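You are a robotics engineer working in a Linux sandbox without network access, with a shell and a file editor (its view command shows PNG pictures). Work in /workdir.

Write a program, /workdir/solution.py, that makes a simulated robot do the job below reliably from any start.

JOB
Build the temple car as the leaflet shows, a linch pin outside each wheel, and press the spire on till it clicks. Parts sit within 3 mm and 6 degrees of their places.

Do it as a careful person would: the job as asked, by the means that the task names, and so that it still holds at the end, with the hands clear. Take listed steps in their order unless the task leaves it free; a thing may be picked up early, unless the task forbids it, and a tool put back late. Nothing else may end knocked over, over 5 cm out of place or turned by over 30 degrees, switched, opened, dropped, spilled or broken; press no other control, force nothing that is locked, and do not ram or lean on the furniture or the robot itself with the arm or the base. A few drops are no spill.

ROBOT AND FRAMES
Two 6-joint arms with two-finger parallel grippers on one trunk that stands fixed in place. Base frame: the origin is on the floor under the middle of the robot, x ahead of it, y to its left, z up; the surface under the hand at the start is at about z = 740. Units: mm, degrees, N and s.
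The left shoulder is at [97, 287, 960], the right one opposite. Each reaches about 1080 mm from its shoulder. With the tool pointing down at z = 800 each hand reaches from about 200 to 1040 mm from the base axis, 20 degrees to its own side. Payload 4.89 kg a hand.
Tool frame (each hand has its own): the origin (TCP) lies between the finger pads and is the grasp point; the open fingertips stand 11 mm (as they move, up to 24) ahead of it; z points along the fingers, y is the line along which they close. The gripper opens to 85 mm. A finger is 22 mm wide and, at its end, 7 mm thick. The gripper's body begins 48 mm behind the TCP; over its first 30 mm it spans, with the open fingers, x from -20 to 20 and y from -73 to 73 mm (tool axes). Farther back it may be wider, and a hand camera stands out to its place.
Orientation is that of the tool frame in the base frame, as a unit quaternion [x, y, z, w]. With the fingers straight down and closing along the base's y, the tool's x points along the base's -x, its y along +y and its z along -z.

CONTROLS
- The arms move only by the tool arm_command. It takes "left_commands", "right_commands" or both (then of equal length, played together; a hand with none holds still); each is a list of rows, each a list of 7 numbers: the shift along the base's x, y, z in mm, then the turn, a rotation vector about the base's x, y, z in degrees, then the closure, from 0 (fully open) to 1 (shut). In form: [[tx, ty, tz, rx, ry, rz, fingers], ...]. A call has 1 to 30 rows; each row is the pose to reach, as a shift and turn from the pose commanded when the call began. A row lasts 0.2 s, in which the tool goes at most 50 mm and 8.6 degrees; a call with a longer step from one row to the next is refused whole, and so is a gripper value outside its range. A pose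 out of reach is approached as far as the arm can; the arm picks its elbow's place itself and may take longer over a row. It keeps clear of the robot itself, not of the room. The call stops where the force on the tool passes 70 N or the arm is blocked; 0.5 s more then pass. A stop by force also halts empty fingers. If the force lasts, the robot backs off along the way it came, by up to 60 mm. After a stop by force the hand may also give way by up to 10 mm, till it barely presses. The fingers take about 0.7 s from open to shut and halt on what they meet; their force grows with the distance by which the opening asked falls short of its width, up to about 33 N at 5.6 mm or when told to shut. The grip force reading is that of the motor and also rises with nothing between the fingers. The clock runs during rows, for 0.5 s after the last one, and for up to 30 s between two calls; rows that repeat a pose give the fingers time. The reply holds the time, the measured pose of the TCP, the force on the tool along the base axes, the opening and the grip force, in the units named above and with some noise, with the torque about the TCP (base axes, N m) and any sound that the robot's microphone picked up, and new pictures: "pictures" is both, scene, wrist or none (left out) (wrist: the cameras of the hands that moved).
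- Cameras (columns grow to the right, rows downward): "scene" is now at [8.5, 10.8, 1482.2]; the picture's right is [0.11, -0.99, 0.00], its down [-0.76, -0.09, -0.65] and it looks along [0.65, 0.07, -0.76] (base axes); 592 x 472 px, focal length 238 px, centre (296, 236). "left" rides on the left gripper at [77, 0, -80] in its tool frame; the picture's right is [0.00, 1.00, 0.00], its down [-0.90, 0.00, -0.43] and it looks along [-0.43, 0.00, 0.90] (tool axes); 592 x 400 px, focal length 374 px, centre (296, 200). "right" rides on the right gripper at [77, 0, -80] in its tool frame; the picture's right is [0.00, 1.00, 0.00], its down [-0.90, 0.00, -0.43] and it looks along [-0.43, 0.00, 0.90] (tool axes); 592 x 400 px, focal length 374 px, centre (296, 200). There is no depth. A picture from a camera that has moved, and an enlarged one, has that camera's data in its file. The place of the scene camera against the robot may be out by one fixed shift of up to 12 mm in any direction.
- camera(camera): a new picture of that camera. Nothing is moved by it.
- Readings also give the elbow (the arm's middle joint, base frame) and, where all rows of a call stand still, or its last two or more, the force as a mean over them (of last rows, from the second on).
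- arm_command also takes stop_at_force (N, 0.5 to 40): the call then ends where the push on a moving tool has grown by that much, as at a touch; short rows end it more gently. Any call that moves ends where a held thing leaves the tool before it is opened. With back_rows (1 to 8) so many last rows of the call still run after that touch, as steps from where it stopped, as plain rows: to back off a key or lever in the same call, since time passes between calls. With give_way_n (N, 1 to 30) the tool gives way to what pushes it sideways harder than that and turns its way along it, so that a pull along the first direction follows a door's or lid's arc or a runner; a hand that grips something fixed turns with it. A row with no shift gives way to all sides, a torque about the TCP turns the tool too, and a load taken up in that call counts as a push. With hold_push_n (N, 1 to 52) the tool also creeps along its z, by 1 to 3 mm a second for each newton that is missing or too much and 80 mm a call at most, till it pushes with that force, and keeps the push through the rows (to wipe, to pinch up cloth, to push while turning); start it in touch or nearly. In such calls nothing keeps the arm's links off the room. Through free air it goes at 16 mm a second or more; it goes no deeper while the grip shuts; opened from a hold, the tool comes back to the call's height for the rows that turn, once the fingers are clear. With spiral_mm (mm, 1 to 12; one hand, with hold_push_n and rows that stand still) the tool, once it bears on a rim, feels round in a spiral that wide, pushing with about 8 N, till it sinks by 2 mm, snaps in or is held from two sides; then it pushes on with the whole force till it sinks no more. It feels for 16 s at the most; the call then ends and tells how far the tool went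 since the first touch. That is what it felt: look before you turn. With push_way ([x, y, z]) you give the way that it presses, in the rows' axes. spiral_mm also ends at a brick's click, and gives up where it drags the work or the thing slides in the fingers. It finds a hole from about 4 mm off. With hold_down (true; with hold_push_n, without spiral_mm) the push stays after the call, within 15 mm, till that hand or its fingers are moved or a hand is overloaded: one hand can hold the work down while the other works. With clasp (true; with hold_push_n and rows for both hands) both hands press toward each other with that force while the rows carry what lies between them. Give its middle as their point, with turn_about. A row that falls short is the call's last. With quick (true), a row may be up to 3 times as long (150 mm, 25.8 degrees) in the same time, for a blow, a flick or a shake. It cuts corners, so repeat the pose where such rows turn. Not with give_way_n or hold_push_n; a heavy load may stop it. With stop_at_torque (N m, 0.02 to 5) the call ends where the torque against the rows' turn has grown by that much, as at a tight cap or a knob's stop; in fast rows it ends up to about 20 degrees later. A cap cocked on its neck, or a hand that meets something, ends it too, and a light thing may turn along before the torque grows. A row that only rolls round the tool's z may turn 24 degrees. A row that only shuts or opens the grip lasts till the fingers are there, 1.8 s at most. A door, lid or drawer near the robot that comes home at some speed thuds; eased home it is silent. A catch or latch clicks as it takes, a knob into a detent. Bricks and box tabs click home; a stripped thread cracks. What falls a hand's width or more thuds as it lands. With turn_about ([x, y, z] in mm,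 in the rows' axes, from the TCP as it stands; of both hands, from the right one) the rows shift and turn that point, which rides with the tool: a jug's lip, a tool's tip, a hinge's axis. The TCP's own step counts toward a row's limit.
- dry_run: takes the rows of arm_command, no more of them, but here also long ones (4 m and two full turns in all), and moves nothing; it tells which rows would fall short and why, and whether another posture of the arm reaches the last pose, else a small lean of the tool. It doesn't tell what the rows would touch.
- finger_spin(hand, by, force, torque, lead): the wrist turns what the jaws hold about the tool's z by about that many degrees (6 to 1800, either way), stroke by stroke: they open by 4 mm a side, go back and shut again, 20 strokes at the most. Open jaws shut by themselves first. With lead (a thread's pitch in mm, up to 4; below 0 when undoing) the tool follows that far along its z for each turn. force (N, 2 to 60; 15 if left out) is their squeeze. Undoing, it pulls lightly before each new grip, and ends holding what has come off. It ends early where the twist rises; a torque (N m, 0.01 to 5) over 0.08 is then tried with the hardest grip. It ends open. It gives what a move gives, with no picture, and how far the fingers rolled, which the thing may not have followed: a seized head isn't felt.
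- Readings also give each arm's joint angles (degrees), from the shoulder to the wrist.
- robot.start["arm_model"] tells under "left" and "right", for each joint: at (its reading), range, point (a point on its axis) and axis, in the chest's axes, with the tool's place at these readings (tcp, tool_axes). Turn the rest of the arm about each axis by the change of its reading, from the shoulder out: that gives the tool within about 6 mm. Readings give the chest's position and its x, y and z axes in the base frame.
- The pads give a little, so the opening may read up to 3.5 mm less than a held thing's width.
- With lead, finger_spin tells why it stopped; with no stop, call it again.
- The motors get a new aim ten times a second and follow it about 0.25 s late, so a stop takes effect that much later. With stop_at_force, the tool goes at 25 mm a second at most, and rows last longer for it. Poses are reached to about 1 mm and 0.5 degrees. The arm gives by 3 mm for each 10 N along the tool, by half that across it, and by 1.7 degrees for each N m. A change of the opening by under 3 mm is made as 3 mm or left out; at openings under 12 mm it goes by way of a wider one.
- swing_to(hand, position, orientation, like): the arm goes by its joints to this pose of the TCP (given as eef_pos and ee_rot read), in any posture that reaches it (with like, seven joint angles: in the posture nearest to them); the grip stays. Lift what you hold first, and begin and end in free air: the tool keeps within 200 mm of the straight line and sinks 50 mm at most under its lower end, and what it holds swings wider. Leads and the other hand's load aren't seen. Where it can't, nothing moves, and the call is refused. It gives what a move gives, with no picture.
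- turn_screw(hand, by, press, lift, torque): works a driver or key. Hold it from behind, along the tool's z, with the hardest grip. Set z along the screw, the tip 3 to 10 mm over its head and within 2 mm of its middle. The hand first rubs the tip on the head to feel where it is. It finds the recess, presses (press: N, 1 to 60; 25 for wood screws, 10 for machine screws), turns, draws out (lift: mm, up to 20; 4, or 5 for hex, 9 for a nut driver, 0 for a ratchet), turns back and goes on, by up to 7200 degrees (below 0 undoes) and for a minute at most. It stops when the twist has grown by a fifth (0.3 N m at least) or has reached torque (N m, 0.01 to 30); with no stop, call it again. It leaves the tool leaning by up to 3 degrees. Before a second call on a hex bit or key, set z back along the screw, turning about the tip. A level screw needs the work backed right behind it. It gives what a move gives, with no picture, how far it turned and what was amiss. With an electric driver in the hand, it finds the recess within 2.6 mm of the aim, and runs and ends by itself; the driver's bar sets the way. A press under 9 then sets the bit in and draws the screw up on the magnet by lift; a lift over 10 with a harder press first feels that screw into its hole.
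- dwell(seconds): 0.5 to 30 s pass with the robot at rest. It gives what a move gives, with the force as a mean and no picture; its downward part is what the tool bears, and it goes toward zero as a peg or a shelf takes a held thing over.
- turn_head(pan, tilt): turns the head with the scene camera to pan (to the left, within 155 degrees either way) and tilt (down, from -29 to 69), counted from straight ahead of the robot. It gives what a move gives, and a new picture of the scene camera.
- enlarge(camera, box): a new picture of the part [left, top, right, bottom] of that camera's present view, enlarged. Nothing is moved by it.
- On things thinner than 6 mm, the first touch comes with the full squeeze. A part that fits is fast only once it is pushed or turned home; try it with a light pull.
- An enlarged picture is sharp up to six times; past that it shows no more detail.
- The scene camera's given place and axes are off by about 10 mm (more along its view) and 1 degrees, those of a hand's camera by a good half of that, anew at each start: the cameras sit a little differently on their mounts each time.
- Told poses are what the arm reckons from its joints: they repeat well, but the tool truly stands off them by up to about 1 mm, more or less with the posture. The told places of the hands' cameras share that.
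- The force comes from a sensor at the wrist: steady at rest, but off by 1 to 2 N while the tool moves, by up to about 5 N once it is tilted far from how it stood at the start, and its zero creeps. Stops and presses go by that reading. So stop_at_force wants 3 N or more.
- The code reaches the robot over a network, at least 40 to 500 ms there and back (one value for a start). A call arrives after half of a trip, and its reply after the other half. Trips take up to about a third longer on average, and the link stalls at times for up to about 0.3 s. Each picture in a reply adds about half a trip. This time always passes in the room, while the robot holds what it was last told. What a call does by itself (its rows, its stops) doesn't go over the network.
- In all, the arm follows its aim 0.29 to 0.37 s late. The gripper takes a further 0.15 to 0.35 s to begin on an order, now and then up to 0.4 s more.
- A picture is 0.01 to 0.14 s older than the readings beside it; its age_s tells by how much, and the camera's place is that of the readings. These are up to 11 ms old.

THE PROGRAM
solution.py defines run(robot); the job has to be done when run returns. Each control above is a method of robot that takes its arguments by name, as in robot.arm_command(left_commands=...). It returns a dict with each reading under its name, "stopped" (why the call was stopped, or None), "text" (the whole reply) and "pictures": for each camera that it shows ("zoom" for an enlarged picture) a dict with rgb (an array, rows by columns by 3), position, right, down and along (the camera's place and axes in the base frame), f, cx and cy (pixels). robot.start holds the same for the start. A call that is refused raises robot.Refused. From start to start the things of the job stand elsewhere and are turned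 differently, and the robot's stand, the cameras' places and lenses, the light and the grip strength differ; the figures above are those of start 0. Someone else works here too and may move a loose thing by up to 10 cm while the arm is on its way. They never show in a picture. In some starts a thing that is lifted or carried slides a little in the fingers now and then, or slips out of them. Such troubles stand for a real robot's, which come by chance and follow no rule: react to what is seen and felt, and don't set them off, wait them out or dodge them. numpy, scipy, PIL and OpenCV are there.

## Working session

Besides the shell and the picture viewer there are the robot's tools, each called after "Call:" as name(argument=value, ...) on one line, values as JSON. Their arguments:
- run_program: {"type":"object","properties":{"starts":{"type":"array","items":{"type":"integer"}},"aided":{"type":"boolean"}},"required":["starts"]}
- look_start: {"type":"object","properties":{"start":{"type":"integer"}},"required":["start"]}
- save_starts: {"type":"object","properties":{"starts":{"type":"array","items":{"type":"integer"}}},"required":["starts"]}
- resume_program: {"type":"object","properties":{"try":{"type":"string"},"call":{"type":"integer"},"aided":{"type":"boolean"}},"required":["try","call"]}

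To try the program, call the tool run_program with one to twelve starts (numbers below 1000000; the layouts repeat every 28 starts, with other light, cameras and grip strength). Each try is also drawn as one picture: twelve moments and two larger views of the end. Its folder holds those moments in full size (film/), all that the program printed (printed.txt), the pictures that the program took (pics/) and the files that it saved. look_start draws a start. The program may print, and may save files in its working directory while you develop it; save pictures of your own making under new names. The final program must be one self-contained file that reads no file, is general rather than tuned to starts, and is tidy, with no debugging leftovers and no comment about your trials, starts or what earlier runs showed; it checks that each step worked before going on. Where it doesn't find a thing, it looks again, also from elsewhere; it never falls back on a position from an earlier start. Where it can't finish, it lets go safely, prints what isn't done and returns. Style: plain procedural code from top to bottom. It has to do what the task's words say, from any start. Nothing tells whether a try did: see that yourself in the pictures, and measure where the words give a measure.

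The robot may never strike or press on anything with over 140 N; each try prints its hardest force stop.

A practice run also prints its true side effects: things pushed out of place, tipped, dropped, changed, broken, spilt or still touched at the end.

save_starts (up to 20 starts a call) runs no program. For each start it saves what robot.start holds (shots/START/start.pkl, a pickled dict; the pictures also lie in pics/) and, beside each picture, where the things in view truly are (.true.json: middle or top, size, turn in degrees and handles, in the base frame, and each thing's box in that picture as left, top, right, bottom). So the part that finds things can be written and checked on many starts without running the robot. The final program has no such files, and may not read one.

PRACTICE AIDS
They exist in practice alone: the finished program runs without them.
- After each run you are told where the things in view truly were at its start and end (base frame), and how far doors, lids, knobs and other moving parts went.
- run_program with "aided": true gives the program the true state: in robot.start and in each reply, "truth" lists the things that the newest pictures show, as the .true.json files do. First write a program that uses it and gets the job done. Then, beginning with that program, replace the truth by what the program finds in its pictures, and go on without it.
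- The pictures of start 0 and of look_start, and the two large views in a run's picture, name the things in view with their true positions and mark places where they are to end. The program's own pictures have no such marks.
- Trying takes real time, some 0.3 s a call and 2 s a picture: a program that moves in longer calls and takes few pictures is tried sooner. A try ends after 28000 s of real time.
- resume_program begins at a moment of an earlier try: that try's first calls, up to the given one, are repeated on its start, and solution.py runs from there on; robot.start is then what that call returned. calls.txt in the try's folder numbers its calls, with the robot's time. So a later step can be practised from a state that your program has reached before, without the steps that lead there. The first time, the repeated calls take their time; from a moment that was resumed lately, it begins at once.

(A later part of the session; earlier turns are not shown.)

```bash
cd /workdir; cat dev/src/55_finding.py
```

```text
# ---------------------------------------------------------------- finding things

def new_thing(name, T):
    return Bag(name=name, shape=SHAPES[name], T=T, state='fixed' if name in RACKS + ('leaflet',) else 'loose',
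               share=0.0, tries=0, stuck=False)


def middle(thing):
    return apply(thing.T, thing.shape.centre)


def resting(name, tilt, yaw, place, floor):
    """The pose of a thing that rests at the height `floor` with its middle over a place."""
    T = turn('z', yaw) @ turn('y', tilt) @ shift(-SHAPES[name].centre)
    lift = 2 if name == 'pillar' and tilt == 0 else 0
    return shift(place[0], place[1], floor + lift - apply(T, SHAPES[name].skin)[:, 2].min()) @ T


def footing(thing):
    """The height of what a thing rests on: the table, or something that stands on it."""
    lowest = cloud([thing])[:, 2].min()
    return lowest + 0.5 if lowest > S.table.z + 4 else S.table.z


def on_table(points, margin=0):
    return (np.abs(apply(inverse(S.table.T), points)[..., :2]) < S.table.half - margin).all(-1)


def outline_table(view):
    """Sets the outline of the table's grey top from a scene picture."""
    grid = np.stack(np.meshgrid(np.arange(250, 1600, 4.0), np.arange(-1100, 1100, 4.0), [S.table.z]), -1)[:, :, 0]
    rgb = cv2.GaussianBlur(sample(view.rgb, project(view, grid)).astype(np.float32), (0, 0), 1) + 1
    value = rgb.mean(2)
    tint = rgb / value[..., None]
    ahead = (np.abs(grid[..., 0] - 750) < 250) & (np.abs(grid[..., 1]) < 550) & (np.ptp(tint, axis=2) < 0.45)
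    if ahead.sum() < 4000:
        raise Trouble('the table is not in view')
    value /= np.median(value[ahead])
    grey = (np.abs(tint - np.median(tint[ahead], axis=0)).max(2) < 0.09) & (value > 0.4) & (value < 1.33)
    labels = ndimage.label(ndimage.binary_opening(grey, np.ones((5, 5))))[0]
    top = grid[(np.bincount(labels[ahead], minlength=labels.max() + 1) > 400)[labels] & (labels > 0)]
    if not len(top):
        raise Trouble('the table is not in view')
    ticks = np.arange(-1500, 1800, 8.0)

    def profiles(yaw):
        return [ndimage.gaussian_filter1d(np.histogram(along, ticks)[0] * 1.0, 1)
                for along in apply(turn('z', -yaw), top).T[:2]]

    yaw = max(np.arange(-20.25, 21, 0.5), key=lambda a: sum((np.diff(p) ** 2).sum() for p in profiles(a)))
    ends = np.array([ticks[np.flatnonzero(p > 0.45 * np.percentile(p[p > 1], 75))[[0, -1]] + (0, 1)]
                     for p in profiles(yaw)])
    S.table.T, S.table.half = turn('z', yaw) @ shift(*ends.mean(1), S.table.z), np.ptp(ends, axis=1) / 2


def find_leaflet(views, centre, span):
    """The leaning board whose border is brightest against what lies around it, within a span of a place."""
    edge = [(0, y, 0, 0, 0, 1) for y in np.linspace(-200, 200, 20)]
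    edge += [(0, s * 215, z, 0, -s, 0) for s in (1, -1) for z in np.linspace(10, 280, 10)]
    points, inward = np.array(edge, float)[:, :3], np.array(edge, float)[:, 3:]
    whites = [cv2.morphologyEx((view.rgb * view.balance).min(2).astype(np.float32), cv2.MORPH_CLOSE, np.ones((5, 5)))
              for view in views]
    best, yaws = np.array(centre, float), np.arange(-21, 22, 3)
    for step in (8, 3):
        ticks = np.arange(-span, span + 1, step)
        places = best + np.stack(np.meshgrid(ticks, ticks, [0]), -1).reshape(-1, 3)
        scores = np.zeros((len(yaws), len(places)))
        for score, yaw in zip(scores, yaws):
            T = turn('z', yaw) @ turn('y', LEAFLET_LEAN)
            for view, white in zip(views, whites):
                on, off = (project(view, places[:, None] + apply(T, points + s * (step + 2) * inward)) for s in (1, -1))
                contrast = np.log((sample(white, on) + 30) / (sample(white, off) + 30)).clip(-0.25, 0.25)
                score += (contrast * inside(view, on) * inside(view, off)).sum(1)
        i, k = np.unravel_index(scores.argmax(), scores.shape)
        best, yaw, yaws, span = places[k], yaws[i], yaws[i] + np.arange(-3, 3.1, 0.75), 12
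    TRACE('leaflet', best.round(), yaw, scores.max().round(1))
    return new_thing('leaflet', shift(best) @ turn('z', yaw) @ turn('y', LEAFLET_LEAN))


def cover(view, mask, thing, margin):
    """Marks the pixels that a thing takes up."""
    points = apply(thing.T, thing.shape.skin)
    ahead = (points - view.T[:3, 3]) @ view.T[:3, 2]
    pixels = project(view, points[ahead > 20])
    shown = inside(view, pixels, 0.01)
    if shown.any():
        marks = np.ones(mask.shape, np.uint8)
        marks[tuple(pixels[shown].astype(int).T[::-1])] = 0
        scale = view.f / np.percentile(ahead[ahead > 20][shown], 20)
        mask |= cv2.distanceTransform(marks, cv2.DIST_L2, 3) <= (2 + margin) * scale + 1


def all_pixels(view):
    height, width = view.rgb.shape[:2]
    return np.stack(np.meshgrid(np.arange(width) + 0.5, np.arange(height) + 0.5), -1).reshape(-1, 2)


def miscoloured(view):
    """The pixels on known things, and just around them, that do not have the colour of those things."""
    maps = colours_of(view)
    height, width = maps.shape[1:]
    things = [t for t in S.things if t.name != 'leaflet']
    pixels = all_pixels(view).reshape(height, width, 2)[::2, ::2]
    due = cast_all(things, view.T[:3, 3], rays_of(view, pixels.reshape(-1, 2)))[1].reshape(pixels.shape[:2])
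    due = cv2.resize(due.astype(np.uint8), (width, height), interpolation=cv2.INTER_NEAREST)
    size = 2 * round(2.5 * view.f / (view.T[2, 3] - S.table.z)) + 1
    on_things, on_fingers = np.zeros((2, height, width), bool)
    for thing in things:
        cover(view, on_things, thing, 0.5)
    cover(view, on_fingers, view.fingers[0], 2)
    for colour, alike in ((RED, [RED]), (GREEN, [GREEN, DARK]), (GOLD, [GOLD, WOOD]), (WOOD, [WOOD, GOLD, CREAM]),
                          (CREAM, [CREAM, WOOD]), (DARK, [DARK, RED]), (HOLE, [DARK, RED, GOLD])):
        near = cv2.dilate((due == colour).astype(np.uint8), np.ones((size, size), np.uint8)) > 0
        on_things &= ~(near & (maps[alike].max(0) > 0.3))
    return on_things & ~on_fingers


def unexplained(view):
    """The pixels in which new things may show: over the table, and clear of all that is known."""
    maps = colours_of(view)
    height, width = maps.shape[1:]
    places = on_level(view, all_pixels(view), S.table.z)
    known = np.zeros((height, width), bool)
    for thing in S.things + view.fingers:
        cover(view, known, thing, 0.5)
    for leaflet in named('leaflet', 'fixed'):
        behind = apply(inverse(leaflet.T), places).reshape(height, width, 3)
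        known |= (behind[..., 0] > 0) & (np.abs(behind[..., 1]) < 228)
    top = on_table(places, 45).reshape(height, width).astype(np.uint8)
    near = on_table(places, -45).reshape(height, width)
    labels = ndimage.label(ndimage.binary_opening(near & ~known & (maps[PLAIN] > 0.7), np.ones((5, 5))))[0]
    bare = (np.bincount(labels.ravel()) > 0.04 * labels.size)[labels] & (labels > 0)
    if bare.any():
        cv2.fillConvexPoly(top, cv2.convexHull(cv2.findNonZero(bare.astype(np.uint8))), 1)
    return ((top > 0) | near & (maps[GREEN] > 0.5) & (maps[DARK] < 0.9)) & ~known


def gains(view):
    """For each colour class: how much each pixel speaks for (1) or against (-1) a thing of that colour."""
    if not hasattr(view, 'gains'):
        maps = colours_of(view)
        fits = maps.copy()
        for due, seen, share in ((GOLD, WOOD, 0.65), (WOOD, GOLD, 0.4), (CREAM, WOOD, 0.6), (WOOD, CREAM, 0.4)):
            fits[due] = np.maximum(fits[due], share * maps[seen])
        unclear = np.maximum(maps[DARK], view.glare)
        view.gains = (1.5 * fits - 0.5 - 0.5 * maps[PLAIN] * (1 - fits)) * (1 - unclear * (1 - fits))
        view.gains[[DARK, PLAIN, HOLE]] = 0
    return view.gains


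def stencil(view, shape, T, others=()):
    """Pixels on a thing, the colours due there, and the area in square mm that each stands for."""
    eye = view.T[:3, 3]
    skin = project(view, apply(T, shape.skin[::7]))
    low, high = skin.min(0), skin.max(0)
    ticks = (np.arange(20) + 0.5) / 20
    pixels = low + np.stack(np.meshgrid(ticks, ticks), -1).reshape(-1, 2) * (high - low)
    rays = rays_of(view, pixels)
    depth, colour = cast(shape, T, eye, rays)
    hit = np.isfinite(depth) & (colour < DARK) & (depth < cast_all(others, eye, rays)[0] + 0.5)
    area = np.prod(high - low) / 400 * (np.linalg.norm(apply(T, shape.centre) - eye) / view.f) ** 2
    return pixels[hit], colour[hit], area


def evidence(view, thing, others=(), mask=None):
    """The area that speaks for a thing at its pose, less that against it, and the area that shows at all."""
    if (middle(thing) - view.T[:3, 3]) @ view.T[:3, 2] < 40:
        return np.zeros(2)
    pixels, colour, area = stencil(view, thing.shape, thing.T, list(others) + view.fingers)
    shown = inside(view, pixels, 1)
    u, v = pixels[shown].astype(int).T
    weight = np.ones(len(u)) if mask is None else mask[v, u]
    return area * np.array([gains(view)[colour[shown], v, u] @ weight, weight.sum()])


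def guesses(view, patch, postures, floor):
    """For each posture (name, tilt, range of turns), the pose that best explains a patch of the picture."""
    v, u = np.nonzero(patch)
    centre = np.array([u.mean(), v.mean()]) + 0.5
    place = on_level(view, centre, floor + 20)[0]
    scale = view.f / np.linalg.norm(place - view.T[:3, 3])
    present = colours_of(view)[:, v, u].sum(1) / scale ** 2
    table = np.pad(gains(view) * view.mask, ((0, 0), (1, 1), (1, 1)))
    limits = np.array(table.shape[:0:-1]) - 1
    closeness = cv2.distanceTransform((~patch).astype(np.uint8), cv2.DIST_L2, 3)
    found = []
    for name, tilt, span in postures:
        shape, best = SHAPES[name], None
        step = max(1, round(scale * max(1.5, shape.radius / 14)))
        spots = np.argwhere(closeness[::step, ::step] < 0.45 * shape.radius * scale)[:, ::-1] * step
        for yaw in np.arange(0, span or 1, 12):
            height = apply(resting(name, tilt, yaw, place, floor), shape.centre)[2]
            T = resting(name, tilt, yaw, on_level(view, centre, height)[0], floor)
            pixels, colour, area = stencil(view, shape, T)
            if np.minimum(np.bincount(colour, minlength=8) * area, present).sum() < 0.2 * len(colour) * area:
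                break
            q = (spots[:, None] + np.floor(pixels - centre + 1.5).astype(int)).clip(0, limits)
            score = table[colour, q[..., 1], q[..., 0]].sum(1) * area
            if best is None or score.max() > best[0]:
                there = on_level(view, spots[score.argmax()] + 0.5, height)[0]
                best = score.max(), name, resting(name, tilt, yaw, there, floor)
        if best and best[0] > 15:
            found.append(best)
    return sorted(found, key=lambda guess: -guess[0])


def shape_area(shape):
    return np.prod(np.sort(np.ptp(shape.skin, axis=0))[1:])


def neighbours(thing, within=60):
    return [t for t in S.things if t is not thing
            and np.linalg.norm(middle(t) - middle(thing)) < t.shape.radius + thing.shape.radius + within]


def level_prior(thing, slack=10):
    """A thing on the table may slide and turn, but hardly rise or tilt."""
    round_upright = thing.name not in RACKS + ('body', 'canopy') and abs(thing.T[2, 2]) > 0.9
    return stiffness([slack, slack, 0.01], [0.003, 0.003, 0.1 if round_upright else 15])


def convincing(agreement, share):
    return min(agreement, share) > 0.25 and agreement + share > 0.85


def patches_in(views, near, within, least=60):
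    """The patches of seed pixels that lie in reach and near a place, the largest first."""
    patches = []
    for view in views:
        count, labels, stats, centres = cv2.connectedComponentsWithStats(view.seeds.astype(np.uint8))
        places = on_level(view, centres, S.table.z + 10)
        areas = stats[:, 4] * (np.linalg.norm(places - view.T[:3, 3], axis=1) / view.f) ** 2
        wanted = (areas > least) & (np.hypot(places[:, 0] - SHOULDER[0], np.abs(places[:, 1]) - SHOULDER[1]) < REACH)
        if near is not None:
            wanted &= np.hypot(*(places - near).T[:2]) < within
        patches += [Bag(area=areas[k], view=view, labels=labels, label=k, centre=centres[k:k + 1])
                    for k in range(1, count) if wanted[k]]
    return sorted(patches, key=lambda patch: -patch.area)


def discover(views, names, near=None, within=150):
    """Adds the things on the table that explain patches for which nothing known accounts."""
    postures = [(name, *rest) for name in names for rest in RESTS[name] + UPSETS.get(name, [])]
    for view in views:
        view.mask = unexplained(view)
        view.seeds = view.mask & (colours_of(view)[RED:CREAM].max(0) > 0.5)
    for _ in range(40 * len(views)):
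        patch = next(iter(patches_in(views, near, within)), None)
        if patch is None:
            return
        rivals = guesses(patch.view, patch.labels == patch.label, postures, S.table.z)[:4]
        winner, most = None, 0
        for score, name, T in rivals:
            if score < 0.5 * rivals[0][0]:
                break
            thing = new_thing(name, T)
            seeing = [v for v in views if evidence(v, thing, mask=v.mask)[1] > 30]
            found = fit(thing, seeing, level_prior(thing), neighbours(thing), (5, 2.5, 1.2))
            thing.T, thing.share = found.T, found.share
            for_it, shown = sum((evidence(v, thing, mask=v.mask) for v in seeing), np.zeros(2))
            TRACE(name, round(T[2, 2], 1), middle(thing).round(), 'score', round(score), 'for', round(for_it), 'of', round(shown), 'share', round(found.share, 2), found.count)
            merit = for_it * (0.5 + found.share)
            if convincing(for_it / max(shown, 0.3 * shape_area(thing.shape)), found.share) and merit > most:
                winner, most = thing, merit
        TRACE('->', winner and winner.name)
        if winner is None:
            patch.view.seeds &= patch.labels != patch.label
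            continue
        S.things.append(winner)
        for view in views:
            known = ~view.mask
            cover(view, known, winner, 0.5)
            view.mask = ~known
            view.seeds &= view.mask


def bright_colours(name):
    return [c for c in np.unique(SHAPES[name].lathes[0].colours) if c < WOOD] + [GOLD] * (name == 'canopy')


def stray_patches(views, name, colours, near, within):
    """Patches in the colours of a part for which no known thing accounts, each with the place that it lies over."""
    for view in views:
        view.mask = unexplained(view) | miscoloured(view)
        seeds = view.mask & (colours_of(view)[colours].max(0) > 0.5)
        view.seeds = ndimage.binary_opening(seeds, np.ones((2, 2)))
    patches = [p for p in patches_in(views, near, within, 15) if p.area < 2 * shape_area(SHAPES[name])]
    for patch in patches:
        eye, ray = patch.view.T[:3, 3], rays_of(patch.view, patch.centre)
        patch.place = eye + ray[0] * min(cast_all(S.things, eye, ray)[0][0], (S.table.z - eye[2]) / ray[0, 2])
    return patches


def suspects(views, name, near=None, within=150):
    """The places at which the views show most of a part's colours for no known reason."""
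    patches, places = stray_patches(views, name, bright_colours(name), near, within), []
    for patch in patches:
        patch.weight = sum(p.area ** 0.5 for p in patches if np.linalg.norm(p.place - patch.place) < 25)
    for patch in sorted(patches, key=lambda patch: -patch.weight):
        if on_table(patch.place, -35) and all(np.linalg.norm(patch.place - place) > 45 for place in places):
            places.append(patch.place)
    return places


def discover_perched(views, name, near):
    """Adds a part that lies at any height and tilt, on other things or against them, if several views agree on it."""
    postures = [(name, 0, 0), (name, 180, 0)] + [(name, tilt, 360) for tilt in (25, 50, 72, 90, 108, 130, 155)]
    trials, best = [], None
    for patch in stray_patches(views, name, bright_colours(name) + [WOOD] * (name == 'pin'), near, 120)[:4]:
        for _, _, T in guesses(patch.view, patch.labels == patch.label, postures, patch.place[2]):
            way = unit(patch.view.T[:3, 3] - apply(T, SHAPES[name].centre))
            row = [new_thing(name, shift(far * way) @ T)
                   for far in np.arange(max(-45, (S.table.z - patch.place[2]) / way[2]), 46, 4)]
            others = neighbours(row[len(row) // 2], 120)
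            scores = [sum(evidence(view, trial, others, view.mask)[0] for view in views) for trial in row]
            trials.append((max(scores), row[np.argmax(scores)], others))
    for _, trial, others in sorted(trials, key=lambda trial: -trial[0])[:6]:
        found = fit(trial, views, stiffness([5, 5, 5], [12, 12, 12]), others, (5, 2.5, 1.2, 0.8))
        for_it, shown = np.array([evidence(view, found, others, view.mask) for view in views]).T
        trial.T, trial.share = found.T, found.share
        TRACE('perched', name, middle(found).round(), 'tilt', angle(found.T[:3, 2], Z), 'share', found.share, found.count, 'for', for_it.round(), 'of', shown.round())
        agreed = for_it.sum() > 0.45 * shown.sum() and (for_it > 0.08 * shape_area(trial.shape)).sum() > 1
        if agreed and trial.share > (best.share if best else 0.42) and cloud([trial])[:, 2].min() > S.table.z - 2:
            best = trial
    if best:
        S.things.append(best)


def fit_leaning(view, thing, others):
    """The best fit for a thing that does not lie flat, but has one side raised by something else."""
    centre, starts = middle(thing), [thing.T]
    sight = view.T[:3, 3] - centre
    for tilt, yaw in product((14, 35), heading(thing.T[:3, 2]) + np.arange(90, 450, 60)):
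        T = about(centre, turn(turn('z', yaw)[:3, 0], tilt)) @ thing.T
        starts.append(shift(sight / sight[2] * (S.table.z - apply(T, thing.shape.skin)[:, 2].min())) @ T)
    fits = [fit(Bag(shape=thing.shape, T=T), [view], stiffness([4, 4, 3], [8, 8, 8]), others, (4, 2.5, 1.2, 0.8))
            for T in starts]
    return max(fits, key=lambda found: found.share * (cloud([found])[:, 2].min() > S.table.z - 1.5))


def confirm(view, thing):
    """Refits a thing that should show in the view. Tells whether it is there; None if too little of it shows."""
    others = neighbours(thing, 120)
    for_it, shown = evidence(view, thing, others)
    if shown < 0.3 * shape_area(thing.shape) and (shown < 150 or for_it > -0.3 * shown):
        return None
    found = fit(thing, [view], level_prior(thing, 6), others, (5, 2.5, 1.2, 0.8))
    if found.share < 0.6 and thing.state == 'loose' and for_it > 0:
        leaning = fit_leaning(view, found, others)
        if leaning.share > max(0.7, found.share + 0.2) and cloud([leaning])[:, 2].min() > S.table.z - 1.5:
            found = leaning
    for_it, shown = evidence(view, found, others)
    TRACE('confirm', thing.name, middle(found).round(1), 'moved', (middle(found) - middle(thing)).round(1), 'agree', for_it / max(shown, 1), 'share', found.share, found.count)
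    if not convincing(for_it / max(shown, 1), found.share):
        return False
    thing.T, thing.share = found.T, found.share
    return True


def lose(thing):
    """Strikes a thing off the list, and notes that it has to be looked for."""
    S.things.remove(thing)
    S.lost.append(thing)


def count_over(name):
    """How many more things of a name are listed than the leaflet asks for."""
    return sum(t.name == name for t in S.things) - sum(slot.name == name for slot in S.slots)


def short_of(name):
    return count_over(name) < 0


def review(view, near, within=110):
    """Brings the list of things on the table up to date around a place."""
    for thing in [t for t in S.things if t.state in ('loose', 'fixed') and t.name != 'leaflet']:
        if np.linalg.norm((middle(thing) - near)[:2]) < within and confirm(view, thing) is False:
            for_it, shown = evidence(view, thing, neighbours(thing, 120))
            if for_it < -0.6 * shown or thing.state == 'loose' and (thing.share > 0.6 or for_it < 0.3 * shown):
                lose(thing)
    discover([view], [name for name in RESTS if name != 'body'], near, within + 30)
```

```bash
cd /workdir; cat dev/src/60_looking.py dev/src/90_job.py
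```

```text
# ---------------------------------------------------------------- looking with the hands' cameras

def hand_view(hand, picture):
    """A hand camera's picture, placed where the arm's readings put the camera."""
    view = make_view(picture, np.eye(4), S.balance[hand])
    view.tool = pose(view.told[:3, :3] @ CAMERA[:3, :3].T, tool(hand)[:3, 3])
    view.told = view.tool @ CAMERA
    view.T = view.told @ S.fix[hand]
    view.fingers = [fingers_at(hand, view.tool)]
    KEEP(hand, view)
    return view


@lru_cache(maxsize=None)
def finger_shape(width):
    return solid([], finger_blocks(width))


def fingers_at(hand, T):
    """A hand's fingers, as far open as they are now, as a thing at the pose T."""
    return Bag(shape=finger_shape(round(width_of(hand), 1)), T=T)


def look(hand, points=None):
    """A new picture; with points, an enlarged one of the part that holds them."""
    if points is None:
        return hand_view(hand, note(S.robot.camera(camera=hand))['pictures'][hand])
    lens = S.lens[hand]
    lens.T = tool(hand) @ CAMERA @ S.fix[hand]
    pixels, size = project(lens, points), np.array(lens.rgb.shape[1::-1])
    half = size * np.clip(((np.ptp(pixels, axis=0) + 24) / size).max(), 1 / 5.8, 1) / 2
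    centre = np.clip((pixels.min(0) + pixels.max(0)) / 2, half, size - half)
    box = [int(round(x)) for x in (*(centre - half), *(centre + half))]
    return hand_view(hand, note(S.robot.enlarge(camera=hand, box=box))['pictures']['zoom'])


def outward(hand, place, degrees):
    """The turn that makes downward fingers point away from the shoulder, for more reach."""
    return turn(np.cross(place - shoulder(hand), Z), degrees)


def vantage(hand, target, yaw, far, lean=10, aside=0):
    """A clear pose in reach from which the camera, on the side of `yaw`, sees the target; or None."""
    blocks, points = blocks_of(hand), thinned(cloud([t for t in S.things if t is not S.held[hand]], target, 600))
    for slant in (0, 15, 30):
        R = outward(hand, target, slant) @ downward(yaw, lean)
        T = shift(target - apply(R @ CAMERA, (aside, -0.06 * far - abs(aside) / 3, far))) @ R
        if reaches(hand, T, 3) and room(hand, T, blocks, points) > 30:
            return T
    return None


def view_of(hand, target, far=260):
    """Takes the camera to where it sees a place, by the shortest turn of the wrist."""
    now = heading(S.aim[hand][:3, 0])
    for extra in (0, 80, 160):
        for yaw in now + np.array([0, 45, -45, 90, -90, 135, -135, 180]):
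            T = vantage(hand, target, yaw, far + extra)
            if T is not None:
                travel(hand, T, None if S.held[hand] else FULL_OPENING)
                return look(hand)
    raise Trouble('the %s hand cannot get a view' % hand)


def go_around(target, far):
    """Takes a camera to three sides of a place that are far apart, and yields the hand at each."""
    used = []
    for _ in range(3):
        spots = [(min([abs(wrap(yaw - u)) for u in used] + [150]) - abs(lean + 15) + 10 * (yaw % 90 > 0)
                  - 40 * (distance(S.aim[hand], rest_pose(hand)) < 10), yaw, hand, lean)
                 for yaw in range(0, 360, 45) for hand in HANDS for lean in (-15, 0)]
        for _, yaw, hand, lean in sorted(spots, reverse=True):
            T = vantage(hand, target, heading(S.body.T[:3, 0]) + yaw, far, lean)
            if T is not None:
                used.append(yaw)
                travel(hand, T, FULL_OPENING)
                yield hand
                break


def nearer_hand(place):
    return 'left' if place[1] > 0 else 'right'


def named(name, state='loose'):
    return [t for t in S.things if t.name == name and t.state == state]


def rest_both():
    for hand in sorted(HANDS, key=lambda h: -S.aim[h][2, 3]):
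        if distance(S.aim[hand], rest_pose(hand)) > 10:
            travel(hand, rest_pose(hand), alone=False)


def find_body():
    """Finds table, leaflet and car body in the scene camera's picture, turning the head if need be."""
    for head in (None, (0, 48), (15, 42), (-15, 42)):
        reply = S.robot.camera(camera='scene') if head is None else S.robot.turn_head(pan=head[0], tilt=head[1])
        picture = note(reply)['pictures']['scene']
        view = make_view(picture, np.eye(4), grey_balance(np.asarray(picture['rgb'])))
        KEEP('scene', view)
        try:
            outline_table(view)
        except Trouble:
            continue
        S.things = [find_leaflet([view], S.table.T[:3, 3], 300)]
        discover([view], ['body'])
        del S.things[2:]
        if named('body'):
            return
    if not S.things:
        raise Trouble('the table is not found')
    survey()
    S.surveys = 0
    if not named('body'):
        raise Trouble('the car body is not found')


def car_parts():
    return [t for t in S.things if t.state in ('base', 'mounted')]


def seek_car(view, span=150):
    """The pose near the recorded one at which the car's colours from above agree best with a view, and how well."""
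    ticks = np.arange(-87.5, 88, 7)
    eye = middle(S.body) + 1e4 * Z
    rays = apply(S.body.T, [(x, y, DECK) for x in ticks for y in ticks]) - eye
    rays /= np.linalg.norm(rays, axis=1, keepdims=True)
    depth, colour = cast_all(car_parts(), eye, rays)
    points, colour = eye + depth[colour < DARK, None] * rays[colour < DARK], colour[colour < DARK]
    table = np.pad(gains(view), ((0, 0), (1, 1), (1, 1)))
    move, yaws = np.eye(4), np.arange(-180, 180, 9)
    for step in (10, 2.5):
        ticks = np.arange(-span, span + 1, step)
        shifts = np.stack(np.meshgrid(ticks, ticks, [0]), -1).reshape(-1, 3) + move[:3, 3]
        scores = np.zeros((len(yaws), len(shifts)))
        for score, yaw in zip(scores, yaws):
            moved = apply(about(middle(S.body), turn('z', yaw)), points) + shifts[:, None]
            q = (project(view, moved) + 1).astype(int).clip(0, np.array(table.shape[:0:-1]) - 1)
            score += table[colour, q[..., 1], q[..., 0]].mean(1) - abs(yaw) / 4000
        i, k = np.unravel_index(scores.argmax(), scores.shape)
        move, yaw, yaws, span = shift(shifts[k]), yaws[i], yaws[i] + np.arange(-8, 9, 2), 12.5
    return move @ about(middle(S.body), turn('z', yaw)) @ S.body.T, scores.max()


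def refit_car(view, least=0.55):
    """Takes the poses of body and canopy from a view. Tells whether either was found in it."""
    slack = 8
    for thing in [S.body] + named('canopy', 'mounted'):
        prior = stiffness([slack, slack, 0.15], [0.03, 0.03, 0.5 + slack / 2])
        found = fit(thing, [view], prior, [t for t in S.things if t is not thing], (6, 3, 1.5, 0.8)[slack < 8:])
        TRACE('car', thing.name, found.share, found.count, 'moved', found.T[:3, 3] - thing.T[:3, 3], turned(found.T, thing.T))
        if found.share > least and found.count > 50:
            if slack == 8:
                place_body(levelled(found.T @ inverse(thing.T) @ S.body.T))
            if thing is not S.body:
                thing.T = found.T
            slack = 1
    return slack == 1


def sight_body(hand):
    """Looks at the car from above, wherever it now stands nearby, and takes its pose from that picture."""
    before = S.body.T
    for far in (260, 380, 480):
        view = view_of(hand, middle(S.body), far + max(middle(t)[2] for t in car_parts()) - S.table.z)
        if not S.calibrated[hand]:
            view.balance = S.balance[hand] = grey_balance(view.rgb)
        T, agreement = seek_car(view)
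        TRACE('seek', T[:3, 3] - before[:3, 3], turned(T, before), agreement)
        place_body(T)
        if agreement > 0.35 and refit_car(view, 0.25):
            S.ready = S.ready and distance(S.body.T, before) < 15 and turned(S.body.T, before) < 8
            return
        place_body(before)
    raise Trouble('the car body is not where it was seen')


def keep_track(hand, view):
    """Refits the car to a view, or else finds it anew. Tells whether it was in the view as expected."""
    if refit_car(view):
        return True
    sight_body(other(hand) if S.held[hand] else hand)
    return False


def car_is_off(view):
    """Whether a view shows that the car is not where it is recorded."""
    others = [t for t in S.things if t is not S.body]
    found = fit(S.body, [view], stiffness([1, 1, 0.15], [0.03, 0.03, 1]), others, (3, 1.5, 0.8))
    if found.count > 40:
        return found.share < 0.18
    view.seeds = unexplained(view) & (colours_of(view)[RED] > 0.5)
    return bool(patches_in([view], middle(S.body), 250, 2500))


def look_below(hand, place, within=110):
    """Brings the records up to date, the car's too, around a place under the hand."""
    view, here, opening = look(hand), S.aim[hand], S.opening[hand]
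    if car_is_off(view):
        TRACE('car is off')
        sight_body(hand)
        travel(hand, here, opening)
    review(view, place, within)


def levelled(T):
    return shift(*T[:2, 3], S.table.z) @ turn('z', heading(T[:3, 0]))


def place_body(T):
    """Records the body's pose, and with it that of every part on it."""
    S.body.T = T
    for thing in S.things:
        if thing.state == 'mounted':
            thing.T = T @ thing.seat


def touch_deck(hand):
    """The body's pose with the height at which the shut fingers feel its deck; None if they cannot."""
    for y, yaw in [(y, heading(S.aim[hand][:3, 0]) + a) for a in (0, 90, -90, 180) for y in (58, -58)]:
        T = shift(apply(S.body.T, (0, y, DECK + fingertip(0)))) @ downward(yaw)
        if reaches(hand, shift(0, 0, 45) @ T) and room(hand, T, hand_blocks(0), surroundings(hand, [S.body])) > 15:
            travel(hand, shift(0, 0, 45) @ T, 0)
            touched = feel(hand, [shift(0, 0, 6) @ T], 4) or feel(hand, [shift(0, 0, -8) @ T], 3, 1.5)
            rise = tool(hand)[2, 3] - T[2, 3]
            TRACE('deck', hand, touched, rise, force_on(hand))
            glide(hand, shift(0, 0, 45) @ T, 30, 0)
            return shift(0, 0, rise) @ S.body.T if touched and abs(rise) < 8 else None
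    return None


def calibrate(hand):
    """Works out how the camera sits on the hand, from views all round the body and a touch on its deck."""
    for _ in range(3):
        sight_body(hand)
        first = heading(S.aim[hand][:3, 0])
        poses = [vantage(hand, middle(S.body), first + 60 * k, 270, (15, 0, 10)[k % 3], (80, -80)[k % 2])
                 for k in range(6)]
        poses = sorted((T for T in poses if T is not None), key=lambda T: solve_arm(hand, T).joints[5])
        views, fits = [], []
        for T in poses[::1 if solve_arm(hand, S.aim[hand]).joints[5] < 0 else -1]:
            travel(hand, T)
            view = look(hand)
            found = fit(S.body, [view], level_prior(S.body, 20), stages=(14, 7))
            found = fit(found, [view], stiffness([10, 10, 10], [2, 2, 5]), stages=(5, 2.5, 1.2, 0.8))
            TRACE('cal', hand, (found.T[:3, 3] - S.body.T[:3, 3]).round(1), round(found.share, 2))
            if found.share > 0.5:
                views.append(view)
                fits.append(found)
        if len(views) < 3:
            continue
        S.fix[hand], T = solve_mount(views, fits, S.body.T, 3)
        place_body(T)
        touched = touch_deck(hand)
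        if touched is not None:
            S.fix[hand], T = solve_mount(views, fits, touched, 0.1)
            place_body(T)
            S.heights.append(T[2, 3])
            S.table.z = float(np.mean(S.heights))
        misses = [np.linalg.norm(apply(v.told @ S.fix[hand] @ inverse(v.T) @ f.T, f.shape.centre) - middle(S.body))
                  for v, f in zip(views, fits)]
        TRACE('fix', hand, S.fix[hand][:3, 3].round(2), np.degrees(rotation_vector(S.fix[hand])).round(2), T[:3, 3].round(2), np.round(misses, 2))
        if max(misses) < 2.5:
            S.calibrated[hand] = True
            return
    raise Trouble('the %s camera could not be calibrated' % hand)


def survey():
    """Looks over the whole table with both hands, and lists afresh what lies on it."""
    rest_both()
    near = apply(S.table.T, (-S.table.half[0], 0, 0))
    yaw, lean, ahead, aside = ((180, 12, 40, 0), (180, -5, -60, 70), (150, 20, 130, -70))[S.surveys % 3]
    height = max(390, max(apply(t.T, t.shape.skin)[:, 2].max() for t in S.things) - S.table.z + 140)
    views = []
    for row, column in ((0, 1), (0, -1), (1, -1), (1, 1)):
        goals = {}
        for hand in HANDS:
            eye = near + (ahead + 190 * row, aside + side(hand) * 310 + column * 155, 0)
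            eye[2] = S.table.z + height
            for back in range(0, 400, 20):
                R = downward(180 + side(hand) * (180 - yaw), lean - 6 * row - back / 8)
                goals[hand] = shift(eye - (back, 0, 0) - apply(R, CAMERA[:3, 3])) @ R
                if reaches(hand, goals[hand], 3):
                    break
            S.opening[hand] = S.opening[hand] if S.held[hand] else FULL_OPENING
        reply = play({hand: by_joints(hand, S.aim[hand], goals[hand]) for hand in HANDS}, pictures='wrist')
        if reply['stopped']:
            raise Trouble(reply['stopped'])
        views += [hand_view(hand, reply['pictures'][hand]) for hand in HANDS]
    leaflet = find_leaflet(views, named('leaflet', 'fixed')[0].T[:3, 3] * (1, 1, 0) + S.table.z * Z, 40)
    old = [t for t in S.things if t.state in ('loose', 'fixed') and t.name != 'leaflet']
    S.things = [leaflet] + [t for t in S.things if t.state not in ('loose', 'fixed')]
    discover(views, [name for name in RESTS if name != 'body' or not S.body])
    for thing in old:
        apart = all(np.linalg.norm(middle(t) - middle(thing)) > 15 for t in S.things)
        if apart and thing.state == 'loose' and short_of(thing.name) and any(confirm(view, thing) for view in views):
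            S.things.append(thing)
    S.surveys += 1
    TRACE('survey', *['\n  %s %s tilt %.0f %.2f' % (t.name, middle(t).round(), angle(t.T[:3, 2], Z), t.share) for t in S.things])
    return views


def begin(robot):
    S.robot, S.readings = robot, dict(robot.start)
    S.table, S.things, S.body, S.heights, S.site = Bag(z=740.0), [], None, [], None
    S.slots, S.inspected, S.ready, S.clicked = leaflet_steps(), set(), False, False
    S.lost, S.used_places, S.failed_grasps, S.surveys, S.falls = [], [], [], 0, 0
    S.aim = {hand: tool(hand) for hand in HANDS}
    S.opening = {hand: width_of(hand) for hand in HANDS}
    S.held = {hand: None for hand in HANDS}
    S.fix = {hand: np.eye(4) for hand in HANDS}
    S.calibrated = {hand: False for hand in HANDS}
    S.balance = {hand: np.ones(3, np.float32) for hand in HANDS}
    S.lens = {hand: make_view(robot.start['pictures'][hand], np.eye(4), None) for hand in HANDS}
# ---------------------------------------------------------------- the job

def recover():
    """After a trouble: writes off what has left the fingers, backs off, sets down the rest, and checks the car."""
    if S.held['left'] and S.held['left'] is S.held['right']:
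        S.held['left' if holds('right') else 'right'] = None
    for slot in S.slots:
        if slot.part and slot.part.state == 'held':
            slot.part = None
    for hand in HANDS:
        thing = S.held[hand]
        if thing and not holds(hand):
            S.held[hand] = None
            lose(thing)
    for hand in sorted(HANDS, key=lambda h: S.held[h] is not None):
        if not S.held[hand]:
            S.opening[hand] = max(S.opening[hand], opening_for(width_of(hand), 0))
        if room(hand, S.aim[hand], blocks_of(hand), surroundings(hand)) < 25:
            back = S.aim[hand] @ shift(0, 0, -50)
            feel(hand, [back if reaches(hand, back, -4) else shift(0, 0, 40) @ S.aim[hand]], 12)
    for hand in HANDS:
        if S.held[hand]:
            put_down(hand)
    if all(S.calibrated.values()):
        sight_body(min(HANDS, key=lambda hand: distance(S.aim[hand], S.body.T)))


def get_ready():
    """Finds the body, calibrates both cameras on it, lists the parts and makes room."""
    if not S.body:
        rest_both()
        find_body()
        S.body = named('body')[0]
        S.body.state = 'base'
    first = nearer_hand(middle(S.body))
    for hand in (first, other(first)):
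        if not S.calibrated[hand]:
            calibrate(hand)
    if not S.surveys:
        survey()
    prepare_site()
    S.ready = True


def next_step():
    """Does the next thing that the leaflet asks for. Tells whether the job is done."""
    count = next((k for k, slot in enumerate(S.slots) if not slot.part), len(S.slots))
    name = S.slots[count].name if count < len(S.slots) else None
    roof = [slot for slot in S.slots if slot.part and slot.name in ('canopy', *ON_MAST)]
    TRACE('== step', name)
    if S.lost:
        search_near(S.lost.pop())
    elif not S.ready:
        get_ready()
    elif name is None and not S.clicked:
        press_spire()
    elif name in ('pin', 'canopy', None) and name not in S.inspected:
        inspect([slot for slot in S.slots[:count] if not (roof and slot.name in ('urn', 'pillar'))])
        S.inspected.add(name)
    elif name == 'green tier' and name not in S.inspected:
        for slot in S.slots:
            if slot.name == 'pillar':
                require_part(slot)
        S.inspected.add(name)
    elif name is None:
        return True
    elif roof and S.slots.index(roof[-1]) > count and not S.clicked:
        take_off(roof[-1])
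    else:
        fetch(name)
        for hand in HANDS:
            if S.held[hand]:
                mount(hand)
    return False


def stand_clear():
    """Lets go of whatever is still held, as low as it can, and takes both hands out of the way."""
    for step in (recover, recover, let_go_anywhere, rest_both):
        try:
            step()
        except (Trouble, S.robot.Refused, ValueError) as trouble:
            print('While standing clear:', trouble)


def let_go_anywhere():
    for hand in HANDS:
        if S.held[hand]:
            drop = apply(S.held[hand].T, S.held[hand].shape.skin)[:, 2].min() - S.table.z
            feel(hand, [shift(0, 0, -drop) @ S.aim[hand]], 4)
            let_go(hand, 'loose')


def report():
    missing = ['%s not mounted' % slot.name for slot in S.slots if not slot.part]
    missing += ['%s put in but not seen there' % slot.name for slot in S.slots if slot.part and not slot.seen]
    missing += ['%s not sitting right' % slot.name for slot in S.slots if slot.part and not sits_well(slot)]
    if not S.clicked:
        missing.append('spire not clicked')
    print('Not done: ' + '; '.join(missing) if missing else 'The temple car is built and its spire has clicked.')


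def run(robot):
    begin(robot)
    most, idle, setbacks, troubled = 0, 0, 0, False
    while idle < 30 and setbacks < 9:
        try:
            if troubled:
                recover()
            troubled = False
            if next_step():
                break
        except (Trouble, robot.Refused, ValueError) as trouble:
            TRACE('TROUBLE', trouble, '' if isinstance(trouble, Trouble) else traceback.format_exc())
            print('Setback:', trouble)
            setbacks, troubled = setbacks + 1, True
        idle += 1
        if sum(slot.part is not None for slot in S.slots) > most:
            most, idle, setbacks = most + 1, 0, 0
    if troubled or any(S.held.values()):
        stand_clear()
    else:
        rest_both()
    report()
```

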